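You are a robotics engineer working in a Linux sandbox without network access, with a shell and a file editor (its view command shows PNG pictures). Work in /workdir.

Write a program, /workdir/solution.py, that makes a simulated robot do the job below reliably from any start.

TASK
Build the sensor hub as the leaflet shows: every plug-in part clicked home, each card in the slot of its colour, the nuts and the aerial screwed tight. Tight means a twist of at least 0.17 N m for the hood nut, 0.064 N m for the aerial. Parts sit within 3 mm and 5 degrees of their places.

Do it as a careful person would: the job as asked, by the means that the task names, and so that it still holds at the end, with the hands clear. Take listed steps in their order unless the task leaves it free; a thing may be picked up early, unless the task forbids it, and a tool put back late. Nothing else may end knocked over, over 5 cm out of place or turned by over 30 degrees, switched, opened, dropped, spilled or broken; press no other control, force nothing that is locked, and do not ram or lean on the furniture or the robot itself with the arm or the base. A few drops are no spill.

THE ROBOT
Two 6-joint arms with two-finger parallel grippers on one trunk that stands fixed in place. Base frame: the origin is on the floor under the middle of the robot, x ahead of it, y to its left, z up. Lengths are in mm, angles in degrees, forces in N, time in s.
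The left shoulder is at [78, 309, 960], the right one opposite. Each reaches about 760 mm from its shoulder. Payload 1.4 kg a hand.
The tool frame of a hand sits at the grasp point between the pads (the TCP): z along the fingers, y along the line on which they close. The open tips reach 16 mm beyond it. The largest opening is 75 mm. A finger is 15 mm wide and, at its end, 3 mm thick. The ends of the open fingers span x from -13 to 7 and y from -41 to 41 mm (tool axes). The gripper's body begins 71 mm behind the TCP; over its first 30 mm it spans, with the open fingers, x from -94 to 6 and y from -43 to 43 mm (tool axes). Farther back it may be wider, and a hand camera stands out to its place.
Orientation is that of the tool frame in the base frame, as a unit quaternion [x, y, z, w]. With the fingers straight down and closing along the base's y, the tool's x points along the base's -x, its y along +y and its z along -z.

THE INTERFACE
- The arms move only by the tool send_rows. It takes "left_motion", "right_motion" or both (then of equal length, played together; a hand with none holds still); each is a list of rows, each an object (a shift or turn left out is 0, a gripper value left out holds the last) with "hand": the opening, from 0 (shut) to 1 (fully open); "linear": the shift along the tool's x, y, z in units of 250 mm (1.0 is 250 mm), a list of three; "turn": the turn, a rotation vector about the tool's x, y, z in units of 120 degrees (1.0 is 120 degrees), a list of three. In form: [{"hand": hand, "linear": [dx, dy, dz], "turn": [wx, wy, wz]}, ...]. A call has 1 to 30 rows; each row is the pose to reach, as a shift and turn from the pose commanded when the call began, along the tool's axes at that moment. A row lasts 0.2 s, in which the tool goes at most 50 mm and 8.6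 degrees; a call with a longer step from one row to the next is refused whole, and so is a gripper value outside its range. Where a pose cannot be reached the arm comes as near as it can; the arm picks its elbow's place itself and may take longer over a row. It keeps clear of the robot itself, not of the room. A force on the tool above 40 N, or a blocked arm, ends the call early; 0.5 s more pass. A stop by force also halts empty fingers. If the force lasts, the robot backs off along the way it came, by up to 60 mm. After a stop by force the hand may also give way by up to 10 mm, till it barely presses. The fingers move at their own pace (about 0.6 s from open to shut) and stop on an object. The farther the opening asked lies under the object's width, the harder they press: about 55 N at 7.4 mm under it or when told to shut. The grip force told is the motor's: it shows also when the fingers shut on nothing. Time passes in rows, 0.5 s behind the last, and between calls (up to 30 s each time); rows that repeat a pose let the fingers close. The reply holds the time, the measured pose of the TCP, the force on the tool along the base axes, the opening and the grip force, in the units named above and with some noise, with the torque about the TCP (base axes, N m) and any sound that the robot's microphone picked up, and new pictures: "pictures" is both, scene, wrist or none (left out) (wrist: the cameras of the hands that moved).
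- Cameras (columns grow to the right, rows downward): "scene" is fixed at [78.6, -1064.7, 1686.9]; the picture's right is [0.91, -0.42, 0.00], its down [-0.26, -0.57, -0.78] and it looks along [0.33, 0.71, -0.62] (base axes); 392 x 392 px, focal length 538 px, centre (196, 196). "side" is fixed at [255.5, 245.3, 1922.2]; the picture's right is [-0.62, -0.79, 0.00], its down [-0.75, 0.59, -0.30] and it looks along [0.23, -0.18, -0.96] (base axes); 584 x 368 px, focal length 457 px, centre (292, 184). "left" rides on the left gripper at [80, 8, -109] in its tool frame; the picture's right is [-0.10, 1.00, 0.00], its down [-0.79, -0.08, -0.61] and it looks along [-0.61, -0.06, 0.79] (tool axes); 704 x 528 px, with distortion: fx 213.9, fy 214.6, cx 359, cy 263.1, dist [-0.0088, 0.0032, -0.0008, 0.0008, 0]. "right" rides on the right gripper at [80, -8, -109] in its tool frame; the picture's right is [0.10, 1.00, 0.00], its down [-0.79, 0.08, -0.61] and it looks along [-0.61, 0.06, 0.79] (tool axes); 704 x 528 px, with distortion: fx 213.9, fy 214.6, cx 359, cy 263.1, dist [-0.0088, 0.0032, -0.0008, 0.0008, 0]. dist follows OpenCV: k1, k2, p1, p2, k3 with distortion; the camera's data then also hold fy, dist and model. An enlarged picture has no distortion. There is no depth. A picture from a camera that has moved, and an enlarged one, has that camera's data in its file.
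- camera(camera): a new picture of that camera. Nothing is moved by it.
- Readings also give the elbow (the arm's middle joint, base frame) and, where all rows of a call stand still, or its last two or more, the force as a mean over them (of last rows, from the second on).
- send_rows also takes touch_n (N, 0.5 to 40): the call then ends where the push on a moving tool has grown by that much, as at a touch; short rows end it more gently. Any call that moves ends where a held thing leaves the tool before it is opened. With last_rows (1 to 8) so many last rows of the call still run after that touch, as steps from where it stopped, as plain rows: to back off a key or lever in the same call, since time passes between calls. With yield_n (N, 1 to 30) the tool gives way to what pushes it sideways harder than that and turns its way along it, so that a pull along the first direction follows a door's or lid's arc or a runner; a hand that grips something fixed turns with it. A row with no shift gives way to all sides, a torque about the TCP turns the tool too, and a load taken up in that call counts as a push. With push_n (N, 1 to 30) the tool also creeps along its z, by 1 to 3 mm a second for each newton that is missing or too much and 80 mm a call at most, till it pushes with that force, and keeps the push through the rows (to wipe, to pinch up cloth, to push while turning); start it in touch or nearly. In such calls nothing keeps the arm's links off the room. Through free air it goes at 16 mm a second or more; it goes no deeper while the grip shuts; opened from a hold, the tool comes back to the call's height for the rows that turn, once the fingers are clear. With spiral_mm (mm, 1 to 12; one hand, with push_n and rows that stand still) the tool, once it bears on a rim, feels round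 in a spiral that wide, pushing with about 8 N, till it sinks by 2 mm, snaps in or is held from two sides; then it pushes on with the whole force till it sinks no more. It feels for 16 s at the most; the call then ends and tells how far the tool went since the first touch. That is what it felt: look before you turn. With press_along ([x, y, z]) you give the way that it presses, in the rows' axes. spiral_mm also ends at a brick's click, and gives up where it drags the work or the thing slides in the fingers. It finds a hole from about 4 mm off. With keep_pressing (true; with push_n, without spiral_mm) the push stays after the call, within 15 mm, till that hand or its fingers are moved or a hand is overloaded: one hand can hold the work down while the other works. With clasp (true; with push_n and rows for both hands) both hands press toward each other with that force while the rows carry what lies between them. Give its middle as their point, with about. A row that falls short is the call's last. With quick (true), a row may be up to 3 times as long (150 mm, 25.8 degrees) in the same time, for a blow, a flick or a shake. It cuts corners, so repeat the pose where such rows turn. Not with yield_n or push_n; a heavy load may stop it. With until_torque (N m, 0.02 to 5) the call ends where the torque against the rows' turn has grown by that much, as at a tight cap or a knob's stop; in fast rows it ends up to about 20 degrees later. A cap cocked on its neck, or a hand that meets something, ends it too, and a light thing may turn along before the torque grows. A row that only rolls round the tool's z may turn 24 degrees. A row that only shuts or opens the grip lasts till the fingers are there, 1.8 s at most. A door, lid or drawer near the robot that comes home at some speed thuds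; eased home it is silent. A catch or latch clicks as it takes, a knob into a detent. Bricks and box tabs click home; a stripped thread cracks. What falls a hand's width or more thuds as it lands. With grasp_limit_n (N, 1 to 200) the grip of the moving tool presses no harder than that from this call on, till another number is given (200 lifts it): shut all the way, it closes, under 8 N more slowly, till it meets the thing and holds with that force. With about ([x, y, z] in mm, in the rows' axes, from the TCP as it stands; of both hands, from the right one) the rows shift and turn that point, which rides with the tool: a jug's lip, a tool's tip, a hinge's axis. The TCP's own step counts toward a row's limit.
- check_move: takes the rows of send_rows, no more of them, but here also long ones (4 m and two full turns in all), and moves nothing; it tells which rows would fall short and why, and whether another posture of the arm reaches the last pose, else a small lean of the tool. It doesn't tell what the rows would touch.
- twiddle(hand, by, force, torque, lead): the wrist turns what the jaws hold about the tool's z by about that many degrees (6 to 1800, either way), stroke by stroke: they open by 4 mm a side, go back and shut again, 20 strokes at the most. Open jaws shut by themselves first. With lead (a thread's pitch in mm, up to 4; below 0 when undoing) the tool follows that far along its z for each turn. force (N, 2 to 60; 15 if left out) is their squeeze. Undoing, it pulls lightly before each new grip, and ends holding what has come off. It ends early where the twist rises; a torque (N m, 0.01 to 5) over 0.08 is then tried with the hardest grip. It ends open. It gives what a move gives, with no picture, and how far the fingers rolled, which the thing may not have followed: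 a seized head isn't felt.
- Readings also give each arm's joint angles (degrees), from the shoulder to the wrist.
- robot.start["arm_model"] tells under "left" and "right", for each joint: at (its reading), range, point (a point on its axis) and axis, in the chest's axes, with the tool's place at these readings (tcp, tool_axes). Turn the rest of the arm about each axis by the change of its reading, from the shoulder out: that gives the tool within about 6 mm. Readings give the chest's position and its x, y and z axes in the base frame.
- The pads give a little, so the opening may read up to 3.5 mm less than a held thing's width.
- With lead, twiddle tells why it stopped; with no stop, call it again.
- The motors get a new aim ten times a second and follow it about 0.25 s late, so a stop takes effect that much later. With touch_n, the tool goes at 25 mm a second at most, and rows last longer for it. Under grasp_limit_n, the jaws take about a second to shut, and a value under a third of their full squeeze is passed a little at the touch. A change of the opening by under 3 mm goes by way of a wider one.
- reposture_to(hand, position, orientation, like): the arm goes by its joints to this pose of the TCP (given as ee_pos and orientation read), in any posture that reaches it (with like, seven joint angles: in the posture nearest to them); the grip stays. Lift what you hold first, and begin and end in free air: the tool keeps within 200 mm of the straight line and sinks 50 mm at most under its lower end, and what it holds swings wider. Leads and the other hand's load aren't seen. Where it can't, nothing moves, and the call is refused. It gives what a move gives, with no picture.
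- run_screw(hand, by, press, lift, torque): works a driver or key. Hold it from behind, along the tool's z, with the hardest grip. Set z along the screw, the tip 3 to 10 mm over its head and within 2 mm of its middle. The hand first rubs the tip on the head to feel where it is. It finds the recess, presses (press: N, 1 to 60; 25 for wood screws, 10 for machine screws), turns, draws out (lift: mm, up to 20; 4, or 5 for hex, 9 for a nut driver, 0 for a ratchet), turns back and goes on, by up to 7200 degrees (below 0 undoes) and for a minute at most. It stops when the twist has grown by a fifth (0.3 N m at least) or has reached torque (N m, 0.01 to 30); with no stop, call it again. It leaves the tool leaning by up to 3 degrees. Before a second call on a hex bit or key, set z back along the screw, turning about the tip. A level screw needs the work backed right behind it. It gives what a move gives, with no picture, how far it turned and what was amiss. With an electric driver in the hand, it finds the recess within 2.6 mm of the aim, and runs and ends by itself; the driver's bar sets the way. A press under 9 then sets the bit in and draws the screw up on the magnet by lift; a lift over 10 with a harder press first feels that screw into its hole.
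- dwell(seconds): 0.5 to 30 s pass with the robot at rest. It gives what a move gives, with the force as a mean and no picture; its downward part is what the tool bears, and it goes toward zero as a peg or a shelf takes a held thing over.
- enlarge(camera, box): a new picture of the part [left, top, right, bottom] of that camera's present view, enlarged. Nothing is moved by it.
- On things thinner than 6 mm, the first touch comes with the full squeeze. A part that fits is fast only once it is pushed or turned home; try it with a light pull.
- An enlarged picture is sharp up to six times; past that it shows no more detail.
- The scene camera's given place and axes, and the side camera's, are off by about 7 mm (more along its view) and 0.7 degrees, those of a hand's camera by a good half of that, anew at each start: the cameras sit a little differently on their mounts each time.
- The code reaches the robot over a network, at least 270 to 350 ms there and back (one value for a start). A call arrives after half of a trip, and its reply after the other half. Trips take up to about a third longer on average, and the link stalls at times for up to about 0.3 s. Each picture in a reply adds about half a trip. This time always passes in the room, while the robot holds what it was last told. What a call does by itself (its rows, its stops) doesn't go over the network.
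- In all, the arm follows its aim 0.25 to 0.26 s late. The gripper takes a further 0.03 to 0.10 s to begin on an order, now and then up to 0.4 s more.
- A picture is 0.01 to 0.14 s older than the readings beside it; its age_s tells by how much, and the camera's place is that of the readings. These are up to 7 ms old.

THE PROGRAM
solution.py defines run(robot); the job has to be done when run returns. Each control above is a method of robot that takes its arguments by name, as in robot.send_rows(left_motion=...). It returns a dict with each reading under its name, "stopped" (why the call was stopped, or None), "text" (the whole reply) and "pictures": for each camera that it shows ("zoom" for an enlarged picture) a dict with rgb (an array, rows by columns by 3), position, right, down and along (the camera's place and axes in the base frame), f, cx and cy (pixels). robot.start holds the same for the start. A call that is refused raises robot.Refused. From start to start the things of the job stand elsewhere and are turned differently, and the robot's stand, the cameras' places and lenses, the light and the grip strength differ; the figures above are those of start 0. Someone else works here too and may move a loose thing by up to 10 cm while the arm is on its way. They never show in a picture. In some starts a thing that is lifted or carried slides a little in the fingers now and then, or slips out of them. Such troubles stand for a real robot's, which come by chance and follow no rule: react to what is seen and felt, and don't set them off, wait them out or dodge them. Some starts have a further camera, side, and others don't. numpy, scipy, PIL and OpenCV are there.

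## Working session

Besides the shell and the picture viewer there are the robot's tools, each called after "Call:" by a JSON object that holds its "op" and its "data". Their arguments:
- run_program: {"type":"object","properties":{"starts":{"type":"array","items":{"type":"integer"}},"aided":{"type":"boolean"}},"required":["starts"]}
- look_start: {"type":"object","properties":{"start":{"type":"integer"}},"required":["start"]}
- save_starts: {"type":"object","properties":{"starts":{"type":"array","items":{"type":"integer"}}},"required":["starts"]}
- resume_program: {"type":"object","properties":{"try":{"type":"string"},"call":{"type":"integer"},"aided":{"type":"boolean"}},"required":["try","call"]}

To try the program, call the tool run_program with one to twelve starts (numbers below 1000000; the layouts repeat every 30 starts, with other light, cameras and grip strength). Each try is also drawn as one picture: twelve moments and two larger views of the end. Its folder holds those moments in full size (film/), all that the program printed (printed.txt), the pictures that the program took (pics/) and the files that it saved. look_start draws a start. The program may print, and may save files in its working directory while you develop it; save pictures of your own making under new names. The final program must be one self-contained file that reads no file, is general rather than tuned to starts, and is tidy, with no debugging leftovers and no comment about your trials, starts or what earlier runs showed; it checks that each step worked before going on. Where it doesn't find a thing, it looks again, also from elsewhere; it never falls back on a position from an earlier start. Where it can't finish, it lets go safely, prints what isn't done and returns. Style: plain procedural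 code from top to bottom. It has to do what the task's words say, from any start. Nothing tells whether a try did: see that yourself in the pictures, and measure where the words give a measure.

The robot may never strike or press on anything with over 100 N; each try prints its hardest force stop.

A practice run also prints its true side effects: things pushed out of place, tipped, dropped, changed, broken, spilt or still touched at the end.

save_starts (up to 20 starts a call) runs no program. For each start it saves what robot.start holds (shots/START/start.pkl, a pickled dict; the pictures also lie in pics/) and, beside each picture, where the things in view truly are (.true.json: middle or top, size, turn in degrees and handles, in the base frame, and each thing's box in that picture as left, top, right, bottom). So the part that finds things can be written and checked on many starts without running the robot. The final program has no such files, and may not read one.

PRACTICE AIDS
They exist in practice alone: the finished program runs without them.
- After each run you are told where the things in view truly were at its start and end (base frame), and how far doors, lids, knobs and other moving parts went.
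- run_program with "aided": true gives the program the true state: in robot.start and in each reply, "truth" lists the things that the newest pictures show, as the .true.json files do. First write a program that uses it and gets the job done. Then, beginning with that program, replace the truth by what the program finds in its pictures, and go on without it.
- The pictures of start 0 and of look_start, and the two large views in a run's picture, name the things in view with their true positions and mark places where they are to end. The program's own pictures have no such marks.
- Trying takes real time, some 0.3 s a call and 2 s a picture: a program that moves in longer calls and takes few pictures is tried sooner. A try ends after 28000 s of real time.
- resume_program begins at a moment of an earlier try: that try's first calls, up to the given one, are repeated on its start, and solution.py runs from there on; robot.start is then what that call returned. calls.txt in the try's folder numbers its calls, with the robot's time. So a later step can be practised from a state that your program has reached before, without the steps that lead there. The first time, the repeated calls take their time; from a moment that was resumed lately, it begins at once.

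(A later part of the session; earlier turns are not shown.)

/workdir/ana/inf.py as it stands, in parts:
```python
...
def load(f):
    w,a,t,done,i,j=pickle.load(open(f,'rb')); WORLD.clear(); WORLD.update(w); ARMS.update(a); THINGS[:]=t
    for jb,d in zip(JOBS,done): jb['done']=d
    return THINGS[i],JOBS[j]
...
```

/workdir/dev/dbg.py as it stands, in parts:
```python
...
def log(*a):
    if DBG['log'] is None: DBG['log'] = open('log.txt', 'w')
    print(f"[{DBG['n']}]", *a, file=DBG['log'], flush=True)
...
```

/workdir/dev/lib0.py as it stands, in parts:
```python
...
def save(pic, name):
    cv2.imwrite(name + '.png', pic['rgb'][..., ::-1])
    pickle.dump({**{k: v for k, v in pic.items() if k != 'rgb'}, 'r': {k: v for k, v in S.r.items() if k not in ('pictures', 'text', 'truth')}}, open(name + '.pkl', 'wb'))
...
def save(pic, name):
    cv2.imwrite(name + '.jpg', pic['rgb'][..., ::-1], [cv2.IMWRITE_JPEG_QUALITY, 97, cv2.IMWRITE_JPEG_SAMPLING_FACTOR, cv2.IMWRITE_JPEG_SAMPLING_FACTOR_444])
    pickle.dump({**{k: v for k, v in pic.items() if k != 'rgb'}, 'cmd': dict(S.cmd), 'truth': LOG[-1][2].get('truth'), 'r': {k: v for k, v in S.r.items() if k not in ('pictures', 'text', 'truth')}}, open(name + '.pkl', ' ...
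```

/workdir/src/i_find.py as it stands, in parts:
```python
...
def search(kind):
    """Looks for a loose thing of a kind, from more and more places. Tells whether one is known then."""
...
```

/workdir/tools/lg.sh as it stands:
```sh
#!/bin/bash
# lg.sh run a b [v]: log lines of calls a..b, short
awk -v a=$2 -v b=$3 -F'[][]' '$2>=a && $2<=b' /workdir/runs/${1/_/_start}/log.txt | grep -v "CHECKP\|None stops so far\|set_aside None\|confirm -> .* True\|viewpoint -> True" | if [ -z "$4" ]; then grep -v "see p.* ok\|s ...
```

```bash
cd /workdir; export OMP_NUM_THREADS=1 OPENBLAS_NUM_THREADS=1; W=150 tools/lg.sh 029_332 735 900 | grep -v "settle ->" | head -90
```

```text
[736] > send_rows stopped in row 14 (right hand): the held thing left the tool
[742] t1605 twist_of -> 0.02 lag [0.2 1.3 -0.6 0 0.4 0.5] F[-4 -3 2] T[0.16, -0.07, -0.01] z [436.9 -136.3 842.3] w 22.3 g 34.6
[743] t1607 twist_of -> 0.32 lag [0.1 1.3 -0.4 0.5 0.5 2.3] F[-1 -0 0] T[0.09, -0.11, 0.37] z [436.1 -135.6 842.6] w 21.7 g 31.9
[748] t1616 twist_of -> 0.00 lag [0.1 1.1 -0.5 0.8 0.7 0.4] F[-2 0 0] T[0.07, -0.05, -0.08] z [435.4 -135.2 841.3] w 21.9 g 33.4
[749] t1618 twist_of -> 0.32 lag [-0.2 1.2 -0.6 0.7 0.6 2.3] F[-3 -0 1] T[0.04, -0.11, 0.25] z [436 -136.5 841.3] w 21.8 g 30.5
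[750] t1619 screw_home -> True
[752] t1622 do_job -> nut DONE=True cpu 254
[752] t1622 do_job ===== flex [-96 -48]
[752] t1622 pick left flex fit w12 open28 tilt0 at [474.8 305.2 740 ] y1.2 l0.0 q[-1 58 70 54 88 -1]
[759] t1639 bear -> [1.7 10.6 0.2] F[0 -1 8]
[759] t1639 feel_bench True dz -0.0 chi 26.4
[762] t1643 pick -> True width 13.1
[762] t1643 line_up left flex goal [366.5 84.3 768.1] y-90.3 l0.3
[765] t1650 line_up -> ['left'] [-0.4 -0.7 12.2 -0.1 -0 0.3] q[39 41 93 49 87 -52]
[766] t1650 tuck_in [-1 -1] from [0.5 -1.6 12.8 0 0.2 0.3]
[768] t1656 bear -> [1.6 -0.4 0.2] F[1 0 1]
[769] t1663 tuck_in -> [-2.2 -2.2 1.7 -0.3 0.1 0.3] F[-1 0 1]
[770] t1663 has_entered -> flex True [-2.2 -1.6 2.2 -0.1 0.5 0.4]
[774] t1672 grip_anew -> True width 13.1
[778] t1680 grip_anew -> True width 13.1
[779] t1684 push_home -> False [-1.6 -2.1 0.8 -0.5 0.3 0 ]
[782] see p782 l chassis NO sh 0.97 chi 63 srch 10 d [1.2 -0.5 0.2 -0.8 0.5 -0.1] sd [1.7 2.6 11.8 3.3 4.5 1 ] 0.2s
[783] see p783 r flex NO sh 0.40 chi -1 srch 22 d [2.9 0.6 0.1 0.9 -11.4 0.6] sd [47.7 6.9 17.2 3.5 6.5 7.9] 0.1s
[783] t1691 tuck_in [1 -1] from [-1.2 -4.6 13.7 0.4 0.1 -0.1]
[785] t1698 bear -> [1.9 -0.9 0.4] F[0 1 1]
[786] t1705 tuck_in -> [4.1 -5.1 1.8 -0.9 -0.6 0.1] F[1 -2 2]
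[788] see p788 r chassis NO sh 0.69 chi 76 srch 16 d [0.1 0.7 -0.9 -0.2 -1.6 0.1] sd [73 9.1 71 1.7 16.9 2.6] 0.2s
[788] see p788 r flex NO sh 0.13 chi -1 srch 23 d [2.4 2.4 -4.2 1.6 4.7 0.9] sd [47.7 9 30.4 8.1 11.5 9.6] 0.2s
[788] t1705 has_entered -> flex False [4.2 -6.1 3.2 -0.9 -0.9 -0.1]
[791] see p791 r flex NO sh 0.15 chi -1 srch 22 d [1.7 1.3 -2.5 2.8 0.8 2 ] sd [16.1 2.7 9.7 4.2 3 3.7] 0.1s
[791] t1710 tuck_in [-1 -1] from [2.5 -6.7 11.7 -1 -1.1 -0.1]
[794] t1719 bear -> [1.1 0.6 0.1] F[2 -1 0]
[795] t1726 tuck_in -> [-1.4 -2.9 2.1 -0.5 0.3 0.3] F[-0 0 0]
[796] see p796 l chassis NO sh 0.92 chi 68 srch 11 d [1.3 0.4 -0.1 -0.8 0.8 -0.1] sd [2.9 7.4 34 9.4 12.6 2.8] 0.1s
[797] see p797 r flex NO sh 0.08 chi -1 srch 23 d [0 1.3 0.3 1.2 -0.8 1.2] sd [86.3 23.9 50.1 92.9 44.8 96.2] 0.3s
[797] t1726 has_entered -> flex True [-0.1 -2.3 3.2 -0.6 -0.4 0.7]
[801] t1737 grip_anew -> True width 13.4
[805] t1745 grip_anew -> True width 13.2
[806] t1748 push_home -> False [0.1 -3.7 0.2 -0.8 0 -0.1]
[808] see p808 l flex NO sh 0.41 chi -1 srch 29 d [-5.6 4 -6.5 4.9 4 1 ] sd [5 1.2 8.5 1.7 2.7 1.8] 0.1s
[808] see p808 l flex NO sh 0.40 chi -1 srch 70 d [-3.9 5.1 -8 8.1 -6.7 2.3] sd [2.7 1.3 6.6 1.7 1.8 1.8] 0.1s
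[809] see p809 r hood NO sh 0.54 chi -1 srch 14 d [2.9 -1.4 1.8 -0.5 0.1 -0.3] sd [2.4 0.8 1.5 0.2 0.2 0.2] 0.3s
[809] see p809 r board NO sh 0.70 chi 51 srch 14 d [-0.5 1.3 -0.5 -0.1 0.1 0 ] sd [3.5 0.7 2.7 0.5 0.3 0.3] 0.5s
[809] see p809 r flex NO sh 0.24 chi -1 srch 25 d [-0.5 -1.5 0.2 0.2 -8.8 -1 ] sd [56.9 6.5 20.7 3.4 8.9 7 ] 0.2s
[809] t1750 set_aside flex
[809] t1750 put_down left [409.3 188.7 740 ] y45.0 l0.0
[812] see p812 l flex NO sh 0.18 chi -1 srch 53 d [1.6 -6.8 -1.8 -1.4 -2 -0.3] sd [4.1 0.9 6.2 1.7 1.9 1.8] 0.2s
[812] see p812 l flex NO sh 0.43 chi -1 srch 135 d [-1.3 -8.6 1.7 -1.3 -1.5 -0.8] sd [3.6 1 5.2 2.1 2.1 2.1] 0.2s
[814] t1768 bear -> [1.7 -1.1 0.2] F[1 -0 1]
[817] t1771 check_board begin
[817] t1771 check_board -> True
[817] t1771 pick right flex fit w24 open40 tilt28 at [453.3 -225.4 740 ] y-39.1 l0.1 q[8 31 120 3 72 -39]
[823] t1787 bear -> [0.5 5.6 0.3] F[-0 -1 8]
[823] t1787 feel_bench True dz -0.7 chi 1.5
[827] t1792 pick -> True width 22.7
[827] t1792 line_up right flex goal [366.6 84.9 767.6] y-90.2 l0.2
[830] t1800 line_up -> ['right'] [-1.1 -0.6 13.4 0 0.1 0.1] q[59 43 86 28 116 57]
[831] t1800 tuck_in [1 -1] from [-0.2 0 13.5 -0.3 0.3 0.5]
[835] t1809 bear -> [1.5 -0.6 0.2] F[-1 -0 4]
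[836] t1816 tuck_in -> [1.3 -1.8 2.6 -0 -0.2 0.3] F[0 0 -1]
[837] t1816 has_entered -> flex True [0.4 -1.3 1.8 -0.3 -0.2 0.6]
[841] t1825 grip_anew -> True width 22.8
[842] > send_rows None right hand out of reach, approached as far as the arm can: row 7 (row 7: the arm would meet the robot's body; short by 9.0 mm a
[842] t1827 push_home -> True [-0.3 -8.2 -9 -1.7 -0 0.9]
[845] t1832 do_job -> flex DONE=True cpu 278
[845] t1832 do_job ===== flex [-64 -48]
[845] t1832 pick left flex fit w12 open28 tilt0 at [410.7 180.8 740 ] y44.2 l0.0 q[12 44 97 42 88 56]
[852] t1849 bear -> [0.8 9.7 0.4] F[-1 0 8]
[852] t1849 feel_bench True dz 0.0 chi 20.9
[854] t1852 pick -> True width 13.2
[854] t1852 line_up left flex goal [366.1 53 767.6] y-90.3 l0.2
[857] t1862 line_up -> ['left'] [-0.1 0.1 13.5 0.1 0.2 -0.1] q[42 45 85 53 86 -49]
[858] t1862 tuck_in [1 -1] from [1 -0.8 14 0.5 0.5 -0.2]
[860] t1868 bear -> [1.9 -0.5 0.2] F[-2 2 2]
[861] t1875 tuck_in -> [-3.1 3 3.2 3.3 4.1 -1.9] F[-4 -3 1]
[862] t1875 has_entered -> flex False [-2.7 2.9 3.6 3.8 4.4 -2.2]
[866] see p866 r board NO sh 0.55 chi -1 srch 19 d [-1.5 1.5 -1.7 0.1 0.1 -0 ] sd [3.5 0.8 2.6 0.5 0.3 0.3] 0.6s
[866] see p866 r chassis NO sh 0.54 chi -1 srch 19 d [0.9 -1.3 0.6 0 0.2 -1.1] sd [96.8 47.6 98.6 88.6 33.9 5.1] 0.3s
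[866] see p866 r flex NO sh 0.22 chi -1 srch 20 d [0.8 -3.3 2.1 -1.6 0.4 -2.1] sd [21.4 5.3 24.2 15.6 96.5 24 ] 0.3s
[866] t1884 tuck_in [-1 -1] from [-3.7 3 5.1 4.1 5 -2.2]
[868] t1893 bear -> [0.7 -0.3 0.3] F[3 -0 1]
[869] t1900 tuck_in -> [0.5 4.2 8.5 1.4 -0.4 -0.1] F[-4 3 2]
[871] see p871 r hood NO sh 0.47 chi -1 srch 19 d [1.2 1.1 1.5 -1.7 -0.2 -0.4] sd [4.3 1 1.9 0.8 1.1 0.5] 0.4s
[871] see p871 r board NO sh 0.46 chi -1 srch 19 d [-1.2 3.9 -0.2 -0.6 -0.2 -0.1] sd [3.5 0.8 2.5 0.9 0.4 0.3] 0.5s
[871] see p871 r chassis NO sh 0.48 chi -1 srch 19 d [0.7 0 -0.2 0.7 -0.2 -1.2] sd [73.8 10.1 69.7 1.8 16.3 2.8] 0.2s
[871] see p871 r flex NO sh 0.09 chi -1 srch 21 d [0.1 -1.3 0.9 -0.7 0.3 0 ] sd [92.2 18 99.5 18.5 97.4 17.4] 0.2s
[871] t1900 has_entered -> flex False [-0 3.8 6 2.2 -1 -0.2]
[874] see p874 r hood NO sh 0.53 chi -1 srch 19 d [1.6 0.7 2.1 -1.6 0 -0.1] sd [3.9 1 1.8 0.7 0.9 0.5] 0.3s
[874] see p874 r board NO sh 0.41 chi -1 srch 19 d [-2.8 4.2 -1.2 -0.5 0.1 -0.1] sd [3.5 0.9 2.6 1.1 0.4 0.3] 0.6s
[874] see p874 r chassis NO sh 0.47 chi -1 srch 18 d [0.7 0.1 -0.3 0.4 -0.4 -1.2] sd [73.3 10 70 1.8 16.3 2.8] 0.2s
```

```bash
cd /workdir; cat > tools/pv.py <<'E'
import sys,glob
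from PIL import Image, ImageDraw
run=sys.argv[1]; d='runs/%s_start%s'%tuple(run.split('_')); ns=[int(a) for a in sys.argv[2:]]
cols=3 if len(ns)>4 else 2; w=1500//cols; h=w*3//4
W=Image.new('RGB',(1500,h*((len(ns)+cols-1)//cols)))
import pickle,io,numpy as np
for k,n in enumerate(ns):
    f=glob.glob(f'{d}/p{n:04d}.jpg')
    if not f: print('no',n); continue
    i=Image.open(f[0]).convert('RGB').resize((w,h)); ImageDraw.Draw(i).text((5,5),str(n),fill=(255,0,0)); W.paste(i,(k%cols*w,k//cols*h))
W.save('v/a.png')
E
python3 tools/pv.py 029_332 766 770 782 783 788 796 797 808 809
```

```text
(no output)
```

View /workdir/v/a.png

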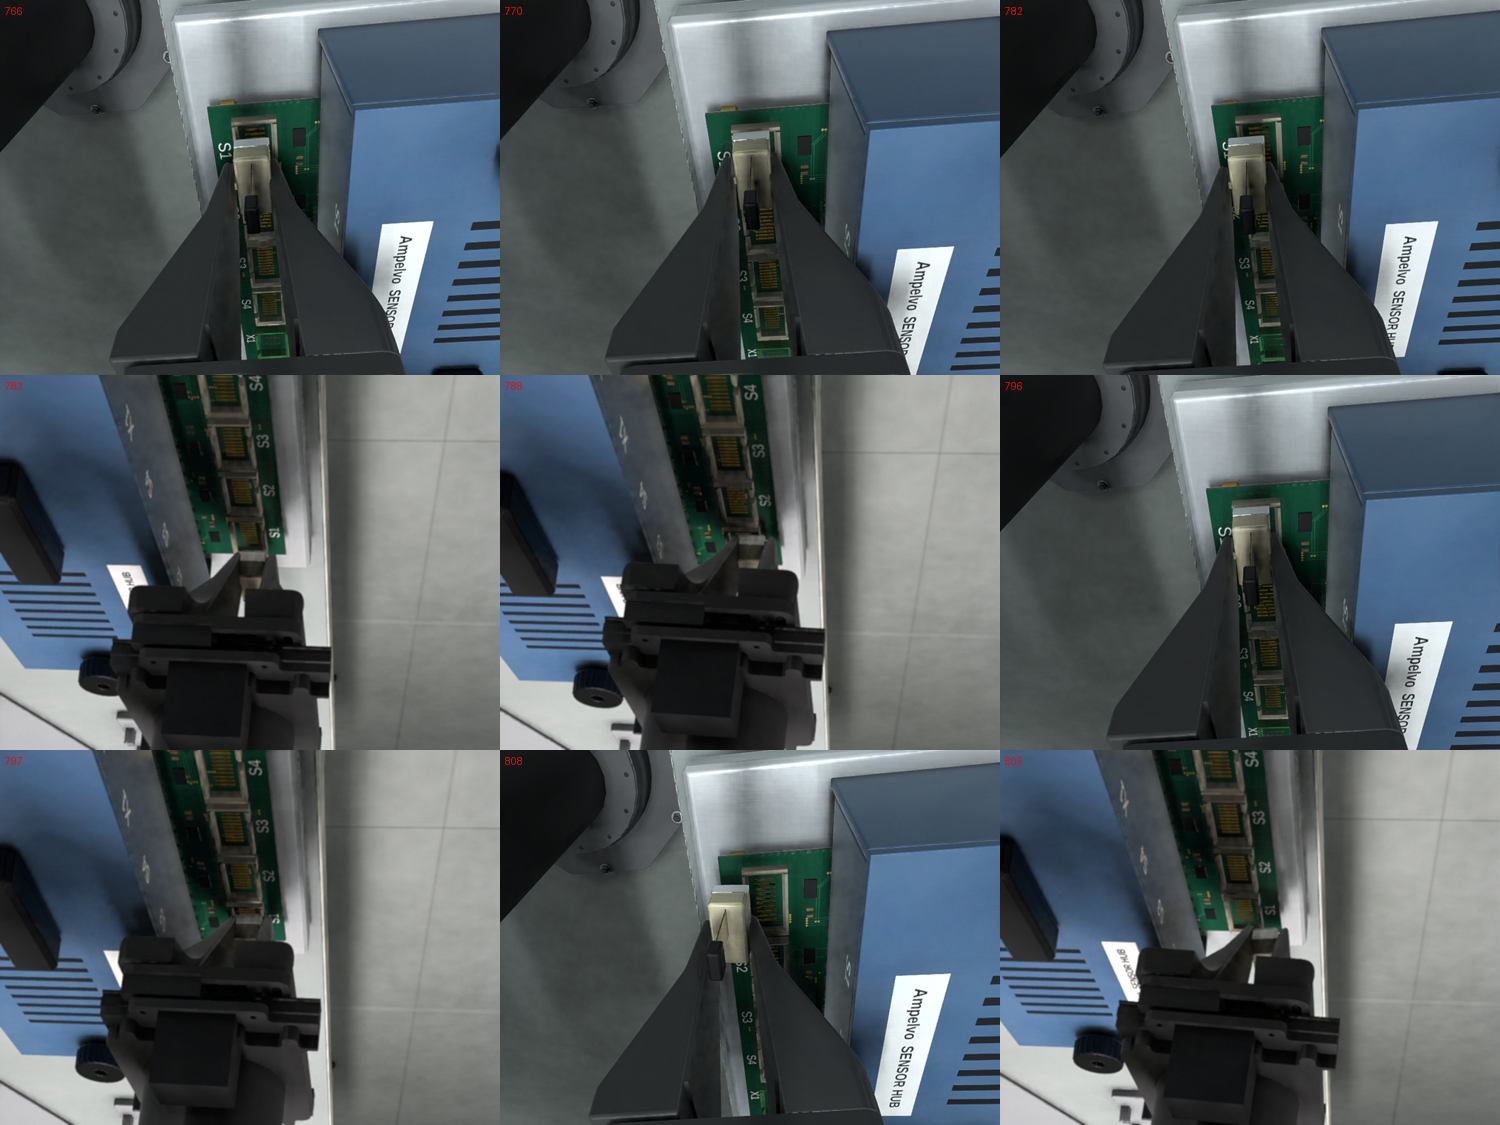

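```bash
cd /workdir; for s in 332 309 310 318; do echo == $s; grep -E "feel_bench|pick (left|right)|bear ->" runs/029_start$s/log.txt | awk '/pick (left|right)/{h=$4; k=$5; t=$9} /bear ->/{b=$0; sub(/.*bear -> /,"",b)} /feel_bench True/{print $1,h,k,t,b,$5,$6,$7,$8}' | awk '{printf "%s %s %s %s h=%s chi=%s | ", $1,substr($2,1,1),substr($3,1,4),$4,$6,$NF} END{print ""}'; done
```

```text
== 332
[65] r rela tilt20 h=1.4 chi=17.5 | [92] r flex tilt0 h=9.5 chi=8.9 | [108] r flex tilt0 h=6.2 chi=1.7 | [125] l flex tilt0 h=0.7 chi=22.4 | [140] r term tilt0 h=6.2 chi=2.2 | [155] r term tilt0 h=5.3 chi=0.6 | [169] l nut tilt0 h=1.4 chi=19.0 | [256] l blue tilt10 h=2. chi=19.2 | [299] l yell tilt1 h=1.8 chi=15.5 | [363] r rela tilt0 h=6.4 chi=3.0 | [387] l rela tilt28 h=9.3 chi=16.2 | [408] l rela tilt28 h=9.5 chi=22.1 | [429] l fuse tilt28 h=8.5 chi=14.5 | [454] r fuse tilt28 h=6.7 chi=4.9 | [540] l nut tilt0 h=9.9 chi=21.0 | [648] r nut tilt0 h=6.4 chi=2.9 | [759] l flex tilt0 h=1.7 chi=26.4 | [823] r flex tilt28 h=5.6 chi=1.5 | [852] l flex tilt0 h=9.7 chi=20.9 | [923] r flex tilt0 h=5.4 chi=0.9 | [946] r flex tilt0 h=5.1 chi=0.5 | [990] l flex tilt0 h=1.5 chi=25.1 | [1058] l flex tilt0 h=0.1 chi=25.9 | [1145] l flex tilt28 h=8.7 chi=16.0 | [1176] l flex tilt43 h=6.8 chi=5.7 | [1194] r term tilt0 h=4.8 chi=0.2 | 
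== 309
[56] r yell tilt42 h=8.1 chi=3.9 | [71] l rela tilt0 h=3.9 chi=0.1 | [87] l fuse tilt0 h=4.4 chi=0.0 | [102] l flex tilt0 h=4. chi=0.0 | [117] l flex tilt0 h=4.2 chi=0.0 | [319] r yell tilt1 h=5.7 chi=0.8 | [360] l red tilt0 h=4.2 chi=0.0 | [379] r red tilt21 h=5. chi=0.4 | [417] l rela tilt0 h=4.1 chi=0.0 | [437] l rela tilt0 h=3.4 chi=0.6 | [460] l rela tilt48 h=4. chi=0.1 | [476] l rela tilt0 h=3.3 chi=0.8 | [498] l fuse tilt0 h=4.2 chi=0.0 | [534] l fuse tilt0 h=3.9 chi=0.1 | [589] l nut tilt0 h=4.7 chi=0.1 | [685] l nut tilt48 h=5.2 chi=0.8 | [700] l nut tilt4 h=4.2 chi=0.0 | [823] l flex tilt0 h=4.4 chi=0.0 | [840] l flex tilt0 h=3.6 chi=0.3 | [858] l flex tilt28 h=3.9 chi=0.2 | [886] l flex tilt43 h=6.2 chi=3.3 | [959] l flex tilt28 h=4. chi=0.1 | [995] r term tilt20 h=4.7 chi=0.1 | [1062] l term tilt0 h=4.7 chi=0.1 | 
== 310
[59] r rela tilt0 h=6.1 chi=1.2 | [74] r rela tilt0 h=5.4 chi=0.6 | [90] r fuse tilt10 h=6.1 chi=2.0 | [107] l fuse tilt0 h=6. chi=0.9 | [124] r term tilt0 h=4.2 chi=0.0 | [139] r nut tilt0 h=4. chi=0.1 | [178] l rela tilt0 h=7.2 chi=3.6 | [255] l blue tilt1 h=4.5 chi=0.0 | [336] l red tilt0 h=4.2 chi=0.0 | [375] r rela tilt0 h=4.3 chi=0.0 | [395] r rela tilt0 h=4. chi=0.1 | [416] l rela tilt20 h=4.9 chi=0.3 | [454] l fuse tilt20 h=4.8 chi=0.2 | [526] r nut tilt28 h=3.7 chi=0.3 | [541] l nut tilt0 h=4.8 chi=0.2 | [644] r nut tilt0 h=4.3 chi=0.0 | [736] r flex tilt48 h=5. chi=0.6 | [775] r flex tilt0 h=4.1 chi=0.0 | [790] r flex tilt10 h=3.9 chi=0.1 | [807] r flex tilt43 h=5.1 chi=0.7 | [825] r flex tilt28 h=4. chi=0.1 | [861] r flex tilt10 h=4. chi=0.1 | [877] r flex tilt0 h=3.4 chi=0.6 | [894] r term tilt0 h=4.2 chi=0.0 | [912] r term tilt0 h=4.1 chi=0.0 | [931] r term tilt28 h=4. chi=0.1 | 
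== 318
[57] l rela tilt0 h=9.6 chi=9.9 | [74] r flex tilt0 h=6.7 chi=1.4 | [89] r flex tilt10 h=5. chi=0.3 | [106] l flex tilt0 h=7.6 chi=5.6 | [121] l nut tilt0 h=6.4 chi=2.6 | [222] l blue tilt9 h=5.6 chi=0.9 | [298] l yell tilt20 h=5.5 chi=1.0 | [400] l yell tilt20 h=6.9 chi=5.0 | [462] l red tilt2 h=5.7 chi=1.2 | [512] l rela tilt36 h=5. chi=0.5 | [532] l rela tilt28 h=5.1 chi=0.6 | [555] l rela tilt20 h=5.6 chi=1.4 | [604] l fuse tilt20 h=5.7 chi=1.5 | [623] l fuse tilt48 h=6.2 chi=3.7 | [693] l nut tilt0 h=5.9 chi=2.0 | [802] r nut tilt52 h=5.2 chi=0.8 | [817] r nut tilt0 h=5.9 chi=1.7 | [915] l flex tilt0 h=5.1 chi=0.5 | [936] r flex tilt28 h=5.6 chi=1.5 | [955] r flex tilt20 h=5.4 chi=0.9 | [1031] r flex tilt10 h=4.3 chi=0.0 | [1051] l flex tilt0 h=5.3 chi=0.7 | [1071] r flex tilt28 h=6.1 chi=2.9 | [1097] l flex tilt0 h=4.8 chi=0.2 | [1138] r term tilt0 h=4.7 chi=0.1 | [1155] r term tilt0 h=5.2 chi=0.6 | [1191] r term tilt0 h=5.6 chi=1.2 | 
```

```bash
cd /workdir; cat src/f_move.py
```

```text
# ---------------------------------------------------------------- moving the arms

# In degrees of command: each joint's friction, and how unevenly it slips.
FRICTION = vec(0.25, 0.23, 0.46, 0.55, 0.42, 0.42)
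JERK = vec(0.09, 0.15, 0.28, 0.26, 0.11, 0.11)
JOINT_SETS = np.array(list(itertools.product((0, 1), repeat=6))[1:])
SHOULDER = np.eye(6)[1]
WEIGHTS = {'board': 1.6, 'hood': 2.6}


def levers(hand, point, q=None):
    """How a point that rides with the tool shifts and turns for a degree of each joint."""
    q = ARMS[hand]['q'] if q is None else q
    local = inv(tool_pose(hand, q)) @ shift(*point)
    return np.array([twist(shift(*-point) @ tool_pose(hand, q + 0.01 * e) @ local) for e in np.eye(6)]) * 100


def yielding(hand, point, q=None):
    """How far the command has to lead the joints for each newton and newton metre that the tool exerts at a point."""
    return np.degrees(levers(hand, point, q) * np.repeat((0.18 / np.pi, 1), 3) / STIFFNESS[:, None])


def stretch(hand, q):
    """How far out from the shoulder the wrist is, in metres. The shoulder's friction and sag grow with that."""
    return norm(apply(chain(hand, q), vec(-44, 0, -186))[:2]) / 1000


def resting(hand, q=None):
    """The command under which an arm stays at the joint readings q, or where it is, with its load."""
    q, thing = ARMS[hand]['q'] if q is None else q, ARMS[hand]['held']
    aim = q + SHOULDER * (0.13 - 0.55 * stretch(hand, q))
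    if thing is not None and thing['kind'] in WEIGHTS:
        aim += WEIGHTS[thing['kind']] * yielding(hand, (tool_pose(hand, q) @ own_pose(thing))[:3, 3], q)[:, 2]
    return aim


def sync(hand):
    """Gives the arm an absolute command, so that the command that later rows start from is known."""
    arm = ARMS[hand]
    arm['aim'] = np.clip(resting(hand), LOWEST + 1, HIGHEST - 1)
    pose, arm['synced'] = shoulder(hand) @ chain(hand, arm['aim']), True
    try:
        call('reposture_to', hand=hand, position=pose[:3, 3].tolist(), like=np.insert(arm['aim'], 2, 0).tolist(),
             orientation=Rotation.from_matrix(pose[:3, :3]).as_quat().tolist())
    except WORLD['robot'].Refused:
        arm['aim'] = arm['q']


def aim_of(hand):
    if not ARMS[hand]['synced']:
        sync(hand)
    return ARMS[hand]['aim']


def paced(hand, aims, pace):
    """Joint commands, one a row, that pass through the aims at no more than pace (mm a row)."""
    rows = []
    for a, b in zip(aims, aims[1:]):
        poses = np.array([chain(hand, q) for q in np.linspace(a, b, 7)])
        steps = twist(inv(poses[:-1]) @ poses[1:])
        length = 6 * max(np.linalg.norm(steps[:, :3], axis=1).max(), 5.5 * np.linalg.norm(steps[:, 3:], axis=1).max())
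        rows += list(np.linspace(a, b, int(length / pace) + 2)[1:])
    return rows


def play(rows, opening=None, **options):
    """Runs each hand's command through its list of joint aims, one a row. Tells whether nothing stopped it."""
    pace = 130 if options.get('quick') else 46
    rows = {hand: paced(hand, [aim_of(hand), *np.clip(aims, LOWEST - 1, HIGHEST + 1)], pace) for hand, aims in rows.items()}
    count = max(map(len, rows.values()))
    for begun in range(0, count, 30):
        motions = {}
        for hand, aims in rows.items():
            part = [aims[min(i, len(aims) - 1)] for i in range(begun, min(count, begun + 30))]
            steps = twist(inv(chain(hand, ARMS[hand]['aim'])) @ np.array([chain(hand, q) for q in part]))
            motions[hand + '_motion'] = [{'linear': (s[:3] / 250).tolist(), 'turn': (s[3:] / 120).tolist()} for s in steps]
            if opening is not None:
                motions[hand + '_motion'][0]['hand'] = float(np.clip(opening / 75, 0, 1))
            ARMS[hand]['aim'] = part[-1]
        call('send_rows', **motions, **options)
        if not all(ARMS[hand]['synced'] for hand in rows):
            return False
    return True


def leading(hand, path, pace):
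    """Joint commands for a path of joint readings. They first take up each joint's friction, and then lead it by that."""
    arm = ARMS[hand]
    aim_of(hand)
    steps = np.diff([arm['q'], *path], axis=0)
    ways = np.sign(steps) * (np.abs(steps) > 0.02)
    friction = FRICTION + SHOULDER * 1.55 * stretch(hand, path[-1])
    leads = resting(hand, path[-1]) - path[-1] + ways * (friction + np.maximum(0, ways * arm['stuck']))
    arm['stuck'] = np.clip(arm['stuck'] + 0.15 * ways[-1], -0.5, 0.5)
    return [arm['q'] + leads[0]] + paced(hand, [arm['q'] + leads[0], *(path + leads)], pace)


def follow(hand, path, pace=42, **options):
    """Takes a hand along a path of joint readings through free air. Tells whether it got there."""
    arm = ARMS[hand]
    play({hand: leading(hand, path, pace)}, **options)
    arm['synced'] &= np.abs(arm['aim'] - resting(hand)).max() < 5
    return arm['synced']


def line(hand, *poses, step=25):
    """Joint readings along straight lines from the tool's present pose through the poses."""
    path, here = [], tool_pose(hand)
    for pose in poses:
        change = twist(inv(here) @ pose)
        count = int(max(norm(change[:3]), 4 * norm(change[3:])) / step) + 1
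        path += [joints_for(hand, here @ from_twist(change * (i + 1) / count)) for i in range(count)]
        here = pose
    return path


def slide(hand, *poses, pace=25, **options):
    return follow(hand, line(hand, *poses), pace, **options)


def miss_of(hand, pose, point):
    """How far off the pose the tool is: sideways at the point, in height, and in angle."""
    error = tool_pose(hand) @ inv(pose)
    off = apply(error, point) - point
    return norm(off[:2]), off[2], norm(rotvec(error))


def settle(hand, pose, within, tries, point=None, above=0.0, size=30):
    """Brings the tool close to a pose nearby, or to that far above it on the shoulder's arc, by as few joints as will do.

    The miss is reckoned at a point of a thing of that size, and counts less along the arc."""
    miss = np.inf
    for _ in range(tries):
        rates = levers(hand, pose[:3, 3] if point is None else point)
        change = joints_for(hand, pose) - ARMS[hand]['q'] + SHOULDER * above / rates[1, 2]
        rates[:, :2] -= np.outer(rates[:, 2], np.clip(rates[1, :2] / rates[1, 2], -1, 1))
        rates *= 1, 1, 0.4, 0.3 + size / 250, 0.3 + size / 250, size / 57
        before, miss = miss, norm(change @ rates)
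        if miss < within or miss > max(4, 0.85 * before):
            break
        if miss > 7:
            slide(hand, tool_pose(hand, ARMS[hand]['q'] + change), pace=15)
            continue
        steps = np.array([change @ rates @ np.linalg.pinv(rates * used[:, None]) for used in JOINT_SETS])
        misses = (((steps - change) @ rates) ** 2).sum(1) + JOINT_SETS @ (JERK ** 2 * (rates ** 2).sum(1))
        follow(hand, [ARMS[hand]['q'] + steps[np.argmin(misses)]], 6)


def bear(hand, pose, point, force, arc=0.0):
    """Goes down to a pose and bears on whatever holds the tool back with up to that force.

    It goes the first bit of the way by the shoulder alone, whose arc is truer than a line of all joints."""
    q, rates = ARMS[hand]['q'], levers(hand, point)
    aims = leading(hand, [q - SHOULDER * arc / rates[1, 2]] * (arc > 0) + [joints_for(hand, pose)], 4)
    return play({hand: aims + paced(hand, [aims[-1], aims[-1] - force * yielding(hand, point)[:, 2]], 5)})


def grip(hand, opening, **options):
    return call('send_rows', **{hand + '_motion': [{'hand': float(np.clip(opening / 75, 0, 1))}]}, **options)
```

```bash
cd /workdir; cat dev/dbg.py | head -120; grep -n "finger" runs/029_start332/log.txt | head
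```

```text
# ---------------------------------------------------------------- DEV
import pickle, time, os, traceback, json
np.set_printoptions(precision=2, suppress=True, linewidth=220)
DBG = {'n': 0, 'pic': 0, 'log': None, 'calls': []}
def log(*a):
    if DBG['log'] is None: DBG['log'] = open('log.txt', 'w')
    print(f"[{DBG['n']}]", *a, file=DBG['log'], flush=True)
def extra(r):
    return ' | '.join(l for l in r['text'].split('\n') if (not l.startswith(('left', 'right', 'time', 'chest')) or 'hand out' in l) and 'of its own' not in l)
_call = call
class TimeUp(BaseException): pass
def call(name, **kw):
    if now() > DBG.get('cap', 1e9): DBG['cap'] = 1e9; raise TimeUp()
    try: r = _call(name, **kw)
    except Exception as e:
        DBG['n'] += 1; log('REFUSED', name, str(e)[:200]); raise
    DBG['n'] += 1; DBG['r'] = r if 'left_ee_pos' in r else DBG.get('r')
    DBG['calls'].append((name, {k: v for k, v in kw.items() if not k.endswith('motion')}, {k: v for k, v in r.items() if k not in ('pictures', 'text')}, {h: dict(q=ARMS[h]['q'], aim=ARMS[h].get('aim')) for h in HANDS}))
    if extra(r) or r.get('stopped'): log('   >', name, r.get('stopped'), extra(r))
    return r
_enlarged = enlarged
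def enlarged(hand, corners):
    p = _enlarged(hand, corners); p['n'] = DBG['n']
    cv2.imwrite(f"p{p['n']:04d}.jpg", p['rgb'][..., ::-1], [cv2.IMWRITE_JPEG_QUALITY, 96, cv2.IMWRITE_JPEG_SAMPLING_FACTOR, cv2.IMWRITE_JPEG_SAMPLING_FACTOR_444])
    pickle.dump({**{k: v for k, v in p.items() if k != 'rgb'}, 'fits': [], 'arms': {h: (ARMS[h]['q'], ARMS[h]['width']) for h in HANDS}}, open(f"p{p['n']:04d}.pkl", 'wb'))
    return p
_fit = fit
def fit(picture, shape, guess, spread, others=(), search=12, start=None):
    r = _fit(picture, shape, guess, spread, others, search, start); DBG['fit'] = (guess, spread, others, search, r); return r
_fit.last = None
_correct = correct
def correct(rates, residual, noise, gate):
    DBG['chi'] = residual @ np.linalg.inv(rates @ WORLD['spread'] @ rates.T + noise) @ residual
    return _correct(rates, residual, noise, gate)
def kind_of(shape): return next((k for k, s in SHAPES.items() if s is shape), None)
_measure = measure
def measure(picture, shape, function, slots, others, *a, **k):
    DBG['chi'] = -1; t = time.process_time(); ok = _measure(picture, shape, function, slots, others, *a, **k)
    guess, spread, others, search, (pose, share, found, noise) = DBG['fit']
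    log(f"   see p{picture.get('n')} {picture['hand'][0]} {kind_of(shape)} {'ok' if ok else 'NO'} sh {share:.2f} chi {DBG['chi']:.0f} srch {search:.0f} d", twist(inv(guess) @ pose).round(1), 'sd', np.sqrt(np.diag(noise)).round(1), f'{time.process_time() - t:.1f}s')
    name = f"p{picture.get('n', 0):04d}.pkl"
    if os.path.exists(name):
        d = pickle.load(open(name, 'rb')); d['fits'].append(dict(kind=kind_of(shape), guess=guess, spread=spread, search=search, pose=pose, share=share, ok=ok, others=[(kind_of(s), T, len(s)) for s, T in others])); pickle.dump(d, open(name, 'wb'))
    return ok
def checkpoint(name):
    pickle.dump(({k: v for k, v in WORLD.items() if k != 'robot'}, ARMS, THINGS, DBG['n']), open(f'ck_{name}.pkl', 'wb')); pickle.dump([j['done'] for j in JOBS], open(f'jobs_{name}.pkl', 'wb')); log('CHECKPOINT', name, DBG['n'])
def restore(robot, path):
    w, a, t, DBG['n'] = pickle.load(open(path, 'rb')); WORLD.update(w, robot=robot); ARMS.update({h: {'stuck': np.zeros(6), **v} for h, v in a.items()}); THINGS[:] = t
    for j, d in zip(JOBS, pickle.load(open(path.replace('ck_', 'jobs_'), 'rb'))): j['done'] = d
_recognise = recognise
def recognise(picture, thing, poses):
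    t = time.process_time(); ok = _recognise(picture, thing, poses)
    log(f"  recog p{picture.get('n')} {thing['kind']} {len(poses)} {'YES' if ok else 'no'}", *([place_of(thing).round(), round(yaw_of(pose_of(thing))), round(lean_of(pose_of(thing)))] if ok else [p[:3, 3].round() for p in poses[:1]]), f'{time.process_time() - t:.1f}s')
    name = f"p{picture.get('n', 0):04d}.pkl"; d = pickle.load(open(name, 'rb'))
    d.setdefault('recog', []).append(dict(kind=thing['kind'], poses=poses, ok=ok, camera=camera_pose(picture['hand'], picture['q']))); pickle.dump(d, open(name, 'wb'))
    return ok
def force(hand):
    r = DBG['r']; return np.array(r.get(hand + '_mean force', r[hand + '_contact_force']))
def run(robot):
    try: main(robot)
    except TimeUp: log('TIME UP'); print('TIME UP; done:', *[j['kind'] for j in JOBS if j['done']])
    except Exception: log(traceback.format_exc()); print("CRASH", traceback.format_exc()[-90:])
    finally: pickle.dump(DBG['calls'], open('calls.pkl', 'wb')); checkpoint('end')
def now(): return DBG['r']['time'] if DBG.get('r') else 0
def traced(name, before=None, after=None):
    g = globals()[name]
    def f(*a, **k):
        if before: log(f't{now():.0f} {name}', before(*a, **k))
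        r = g(*a, **k)
        if after: log(f't{now():.0f}   {name} ->', after(r, *a, **k))
        return r
    globals()[name] = f
def pz(P): return f'{P[:3, 3].round(1)} yaw {yaw_of(P):.1f} lean {lean_of(P):.1f}'
def rel(job, thing): return twist(inv(goal_of(job)) @ pose_of(thing)).round(1)
traced('pick', lambda h, t, g: f"{h} {t['kind']} {g['use']} w{g['width']:.0f} open{g['opening']:.0f} tilt{180 - lean_of(pose_of(t) @ g['pose']):.0f} at {pz(pose_of(t))} q{joints_for(h, pose_of(t) @ g['pose']).round()}", lambda r, h, t, g: f"{r} width {ARMS[h]['width']}")
traced('put_down', lambda h, s: f"{h} {pz(s)}")
traced('close_on', None, lambda r, h, t, g: f"{r} width {ARMS[h]['width']} of {g['width']:.1f}")
traced('hand_over', lambda h, j: h, lambda r, *a: r)
traced('confirm', None, lambda r, h, t: f"{t['kind']} {r}")
traced('lose', lambda t: f"{t['kind']} {place_of(t).round()}")
traced('drag', lambda w: f"{pz(pose_of(the('chassis')))} to {pz(w[-1])}", lambda r, w: pz(pose_of(the('chassis'))))
traced('line_up', lambda h, j, t: f"{h} {j['kind']} goal {pz(goal_of(j))}", lambda r, h, j, t: f"{r} {rel(j, ARMS[h]['held']) if ARMS[h]['held'] else ''} q{ARMS[h]['q'].round()}")
traced('settle', None, lambda r, h, p, w, t, point=None, *a: f"{vec(*miss_of(h, p, p[:3, 3] if point is None else point)).round(1)} F{force(h).round()}")
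traced('bear', None, lambda r, h, p, point, *a: f"{vec(*miss_of(h, p, point)).round(1)} F{force(h).round()}")
traced('tuck_in', lambda h, j, t, c: f"{c} from {rel(j, ARMS[h]['held'])}", lambda r, h, j, *a: f"{rel(j, ARMS[h]['held'])} F{force(h).round()}")
traced('lower_in', None, lambda r, h, j, *a: f"{rel(j, ARMS[h]['held'])}")
traced('has_entered', None, lambda r, hs, j, t: f"{j['kind']} {r} {rel(j, t)}")
traced('push_home', None, lambda r, h, j, *a: f"{r} {rel(j, ARMS[h]['held']) if ARMS[h]['held'] else 'let go'}")
traced('grip_anew', None, lambda r, h: f"{r} width {ARMS[h]['width']}")
traced('make_way', lambda t: f"{t['kind']} {pz(pose_of(t))}", lambda r, t: f"{r}")
traced('check_board', lambda: 'begin', lambda r: f"{JOBS[0]['done']}")
_stays_on = stays_on
def stays_on(hand):
    global play
    inner, seen = play, [tool_pose(hand)[2, 3]]
    def play(*a, **k): r = inner(*a, **k); seen.append(tool_pose(hand)[2, 3]); return r
    try: r = _stays_on(hand)
    finally: play = inner
    log(f"t{now():.0f} stays_on {r}", (np.array(seen) - seen[0]).round(1)); log(f"NOTE rise{seen[1] - seen[0]:.1f}"); return r
_feel_bench = feel_bench
def feel_bench(hand, pose):
    z = tool_pose(hand, joints_for(hand, pose))[2, 3]; q = joints_for(hand, pose); DBG['chi'] = -1
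    r = _feel_bench(hand, pose)
    log(f"t{now():.0f} feel_bench {r} dz {tool_pose(hand, q)[2, 3] - z:.1f} chi {DBG['chi']:.1f}"); return r
traced('screw_home', lambda h, j: f"range {turning_range(h, goal_of(j), inv(own_pose(ARMS[h]['held'])))[[0, -1]]}", lambda r, h, j: f"{r}")
traced('twist_of', None, lambda r, h: f"{r:.2f} lag {(ARMS[h]['aim'] - resting(h)).round(1)} F{force(h).round()} T{DBG['r'][h + '_wrist_torque']} z {tool_pose(h)[:3, 3].round(1)} w {ARMS[h]['width']} g {DBG['r'][h + '_grasp_force']}")
traced('do_job', lambda j: f"===== {j['kind']} {j['pose'][:2, 3]}", lambda r, j: f"{j['kind']} DONE={j['done']} cpu {time.process_time():.0f}")
traced('set_aside', lambda h: ARMS[h]['held'] and ARMS[h]['held']['kind'])
traced('viewpoint', None, lambda r, *a, **k: r is not None)
def start_no(): return int(os.getcwd().split('start')[-1].split('_')[0])
def do_jobs(kinds=None):
    for i, job in enumerate(JOBS):
        if not job['done'] and (kinds is None or job['kind'] in kinds):
            attempt(do_job, job); checkpoint(f'j{i:02d}')
    for hand in HANDS: park(hand)
    print('t', round(now()), 'cpu', round(time.process_time()), 'not:', *[j['kind'] for j in JOBS if not j['done'] and (kinds is None or j['kind'] in kinds)])
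_is_caught = is_caught
def is_caught(hand, job):
```

```bash
cd /workdir; export OMP_NUM_THREADS=1 OPENBLAS_NUM_THREADS=1; cat > ana/lensb.py <<'E'
import pickle,glob,re,sys,numpy as np
np.set_printoptions(precision=1,suppress=True,linewidth=200)
for d in sorted(glob.glob('runs/029_start*'))+sorted(glob.glob('runs/02[678]_start*'))[:int(sys.argv[1])]:
    L=open(d+'/log.txt').read().split('\n')
    hand=None; res={'left':[],'right':[]}; last=None
    for l in L:
        m=re.search(r'pick (left|right) \w+ \w+ w\d+ open\d+ tilt(\d+)',l)
        if m: hand,tilt=m[1],int(m[2])
        m=re.search(r'bear -> \[\s*(\S+)\s+(\S+)',l)
        if m: last=float(m[2])
        if 'feel_bench True' in l and tilt<30: res[hand].append(last-4.2)
    w=pickle.load(open(d+'/ck_end.pkl','rb'))[0]
    out=d[5:]
    for i,h in enumerate(res):
        f=[re.search(r'None (ok|NO) sh (\S+) chi (\S+)',l) for l in L if f' {h[0]} None ' in l][:2]
        out+=f" | {h[0]} n{len(res[h]):2d} med {np.median(res[h]) if res[h] else 0:4.1f} lens {w['state'][27*i+21:27*i+24]} "+' '.join(f'{m[1]}/{m[2]}/{m[3]}' for m in f)
    print(out)
E
python3 ana/lensb.py 24; grep " None " runs/029_start332/log.txt | head -4
```

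```text
029_start300 | l n14 med  0.8 lens [ 0.8 -0.  -4. ] NO/0.50/102 ok/0.88/3 | r n12 med  1.2 lens [-0.6  0.5 -3. ] ok/0.58/35 ok/0.79/6
029_start304 | l n13 med  0.6 lens [-3.8 -1.6  1.6] ok/0.76/4 ok/0.84/5 | r n 9 med  1.3 lens [ 5.8 -2.  -0.2] NO/0.60/115 ok/0.93/9
029_start309 | l n17 med -0.1 lens [-3.   0.5 -1.1] ok/0.55/9 ok/0.83/19 | r n 3 med  0.8 lens [-6.1 -3.7 -0.1] ok/0.82/7 ok/0.84/2
029_start310 | l n 7 med  0.6 lens [ 2.8 -0.7  2.4] ok/0.60/40 ok/0.82/17 | r n17 med -0.1 lens [ 2.8  4.3 -3. ] ok/0.83/3 ok/0.74/13
029_start314 | l n15 med  0.7 lens [ 2.9  2.7 -5.7] NO/0.51/74 ok/0.93/2 | r n12 med  1.3 lens [ 2.  -1.5 -5.3] ok/0.58/7 NO/0.82/68
029_start318 | l n14 med  1.4 lens [ 4.8 -0.1 -9.2] NO/0.56/69 ok/0.91/2 | r n10 med  1.3 lens [5.  0.6 2.6] ok/0.86/5 ok/0.78/8
029_start319 | l n 8 med  1.3 lens [1.  1.3 2.7] ok/0.83/3 ok/0.86/11 | r n20 med  0.5 lens [-1.6  4.7 -0.2] ok/0.84/5 ok/0.83/5
029_start332 | l n13 med  6.0 lens [ 3.5 -1.8  2.3] ok/0.60/24 NO/0.83/79 | r n12 med  2.0 lens [ 5.2 -0.2 -1.4] ok/0.60/10 NO/0.87/75
029_start361 | l n16 med -0.7 lens [-3.3  0.5  0.4] ok/0.56/16 NO/0.82/84 | r n 8 med  0.8 lens [ 0.6 -0.7  1.4] ok/0.78/4 ok/0.84/16
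029_start367 | l n 9 med  0.6 lens [-7.6  2.4  2.1] ok/0.54/32 ok/0.94/35 | r n 7 med  2.2 lens [-3.  -1.3  4.1] ok/0.80/6 ok/0.81/2
029_start373 | l n11 med  1.3 lens [-3.4 -7.   3.7] ok/0.84/9 ok/0.67/11 | r n 8 med -2.8 lens [-8.7  0.1  4.1] ok/0.42/12 NO/0.43/104
029_start376 | l n11 med  1.6 lens [6.3 3.2 0.3] ok/0.78/7 ok/0.86/5 | r n 6 med  1.1 lens [-0.3 -0.3  2.8] ok/0.80/5 ok/0.93/5
026_start271 | l n 4 med  1.8 lens [3.2 2.4 0.2] ok/0.68/3 ok/0.83/4 | r n 2 med  1.4 lens [ 4.6 -0.4 -0.8] NO/0.57/101 ok/0.72/4
026_start272 | l n 2 med -0.0 lens [-0.5 -0.6  7. ] ok/0.81/5 ok/0.86/4 | r n 5 med  0.6 lens [-1.6  2.9  5.9] ok/0.84/5 ok/0.80/8
026_start273 | l n 2 med  0.9 lens [-2.8 -0.4  0.4] ok/0.85/3 ok/0.82/5 | r n 3 med  0.6 lens [-0.3  1.   1.2] ok/0.83/1 ok/0.93/4
026_start279 | l n 5 med  0.3 lens [0.6 0.9 0.7] ok/0.72/2 ok/0.92/22 | r n 0 med  0.0 lens [-3.7 -0.8  5.7] ok/0.83/4 ok/0.84/8
026_start280 | l n 3 med  1.6 lens [5.6 0.1 2. ] ok/0.84/5 ok/0.79/4 | r n 5 med  0.5 lens [ 4.1 -0.1 -2.8] ok/0.53/33 ok/0.87/6
026_start284 | l n 4 med  1.7 lens [-8.8  4.3  5.7] ok/0.80/18 ok/0.91/13 | r n 5 med  1.8 lens [-1.   1.6 -0.6] ok/0.56/11 NO/0.75/64
026_start288 | l n 3 med  0.5 lens [3.3 0.2 0.9] ok/0.79/2 ok/0.91/4 | r n 2 med  1.0 lens [-0.4 -0.5 -1.1] ok/0.56/31 ok/0.82/4
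026_start289 | l n 3 med  1.0 lens [-4.2 -0.5 10.9] ok/0.86/18 ok/0.87/7 | r n 7 med  0.8 lens [-5.2 -1.1  3.2] ok/0.81/7 ok/0.92/4
027_start301 | l n 0 med  0.0 lens [-2.8 -4.8  1.9] ok/0.48/58 ok/0.80/15 | r n 0 med  0.0 lens [-3.2  0.   3. ] ok/0.73/5 ok/0.88/6
028_start308 | l n 0 med  0.0 lens [-2.8 -2.1  1.3] ok/0.83/2 ok/0.75/2 | r n 0 med  0.0 lens [-0.8  2.8 -0.9] ok/0.80/2 ok/0.87/8
[12]    see p12 l None ok sh 0.60 chi 24 srch 62 d [-3.5  0.9 -3.3  1.5  0.7  1.2] sd [0.7 0.2 0.7 0.3 0.3 0.4] 0.2s
[22]    see p22 l None NO sh 0.83 chi 79 srch 28 d [-0.6  0.4  3.3 -1.2  0.1 -0.7] sd [0.9 0.2 0.9 0.4 0.4 0.4] 0.2s
[40]    see p40 r None ok sh 0.60 chi 10 srch 60 d [-3.  -1.1 -2.3  0.9  0.8  0.1] sd [0.7 0.2 0.7 0.3 0.3 0.4] 0.2s
[43]    see p43 r None NO sh 0.87 chi 75 srch 29 d [-0.9  0.7  3.8 -0.6  0.4 -0.4] sd [0.8 0.2 0.9 0.4 0.4 0.4] 0.1s
```

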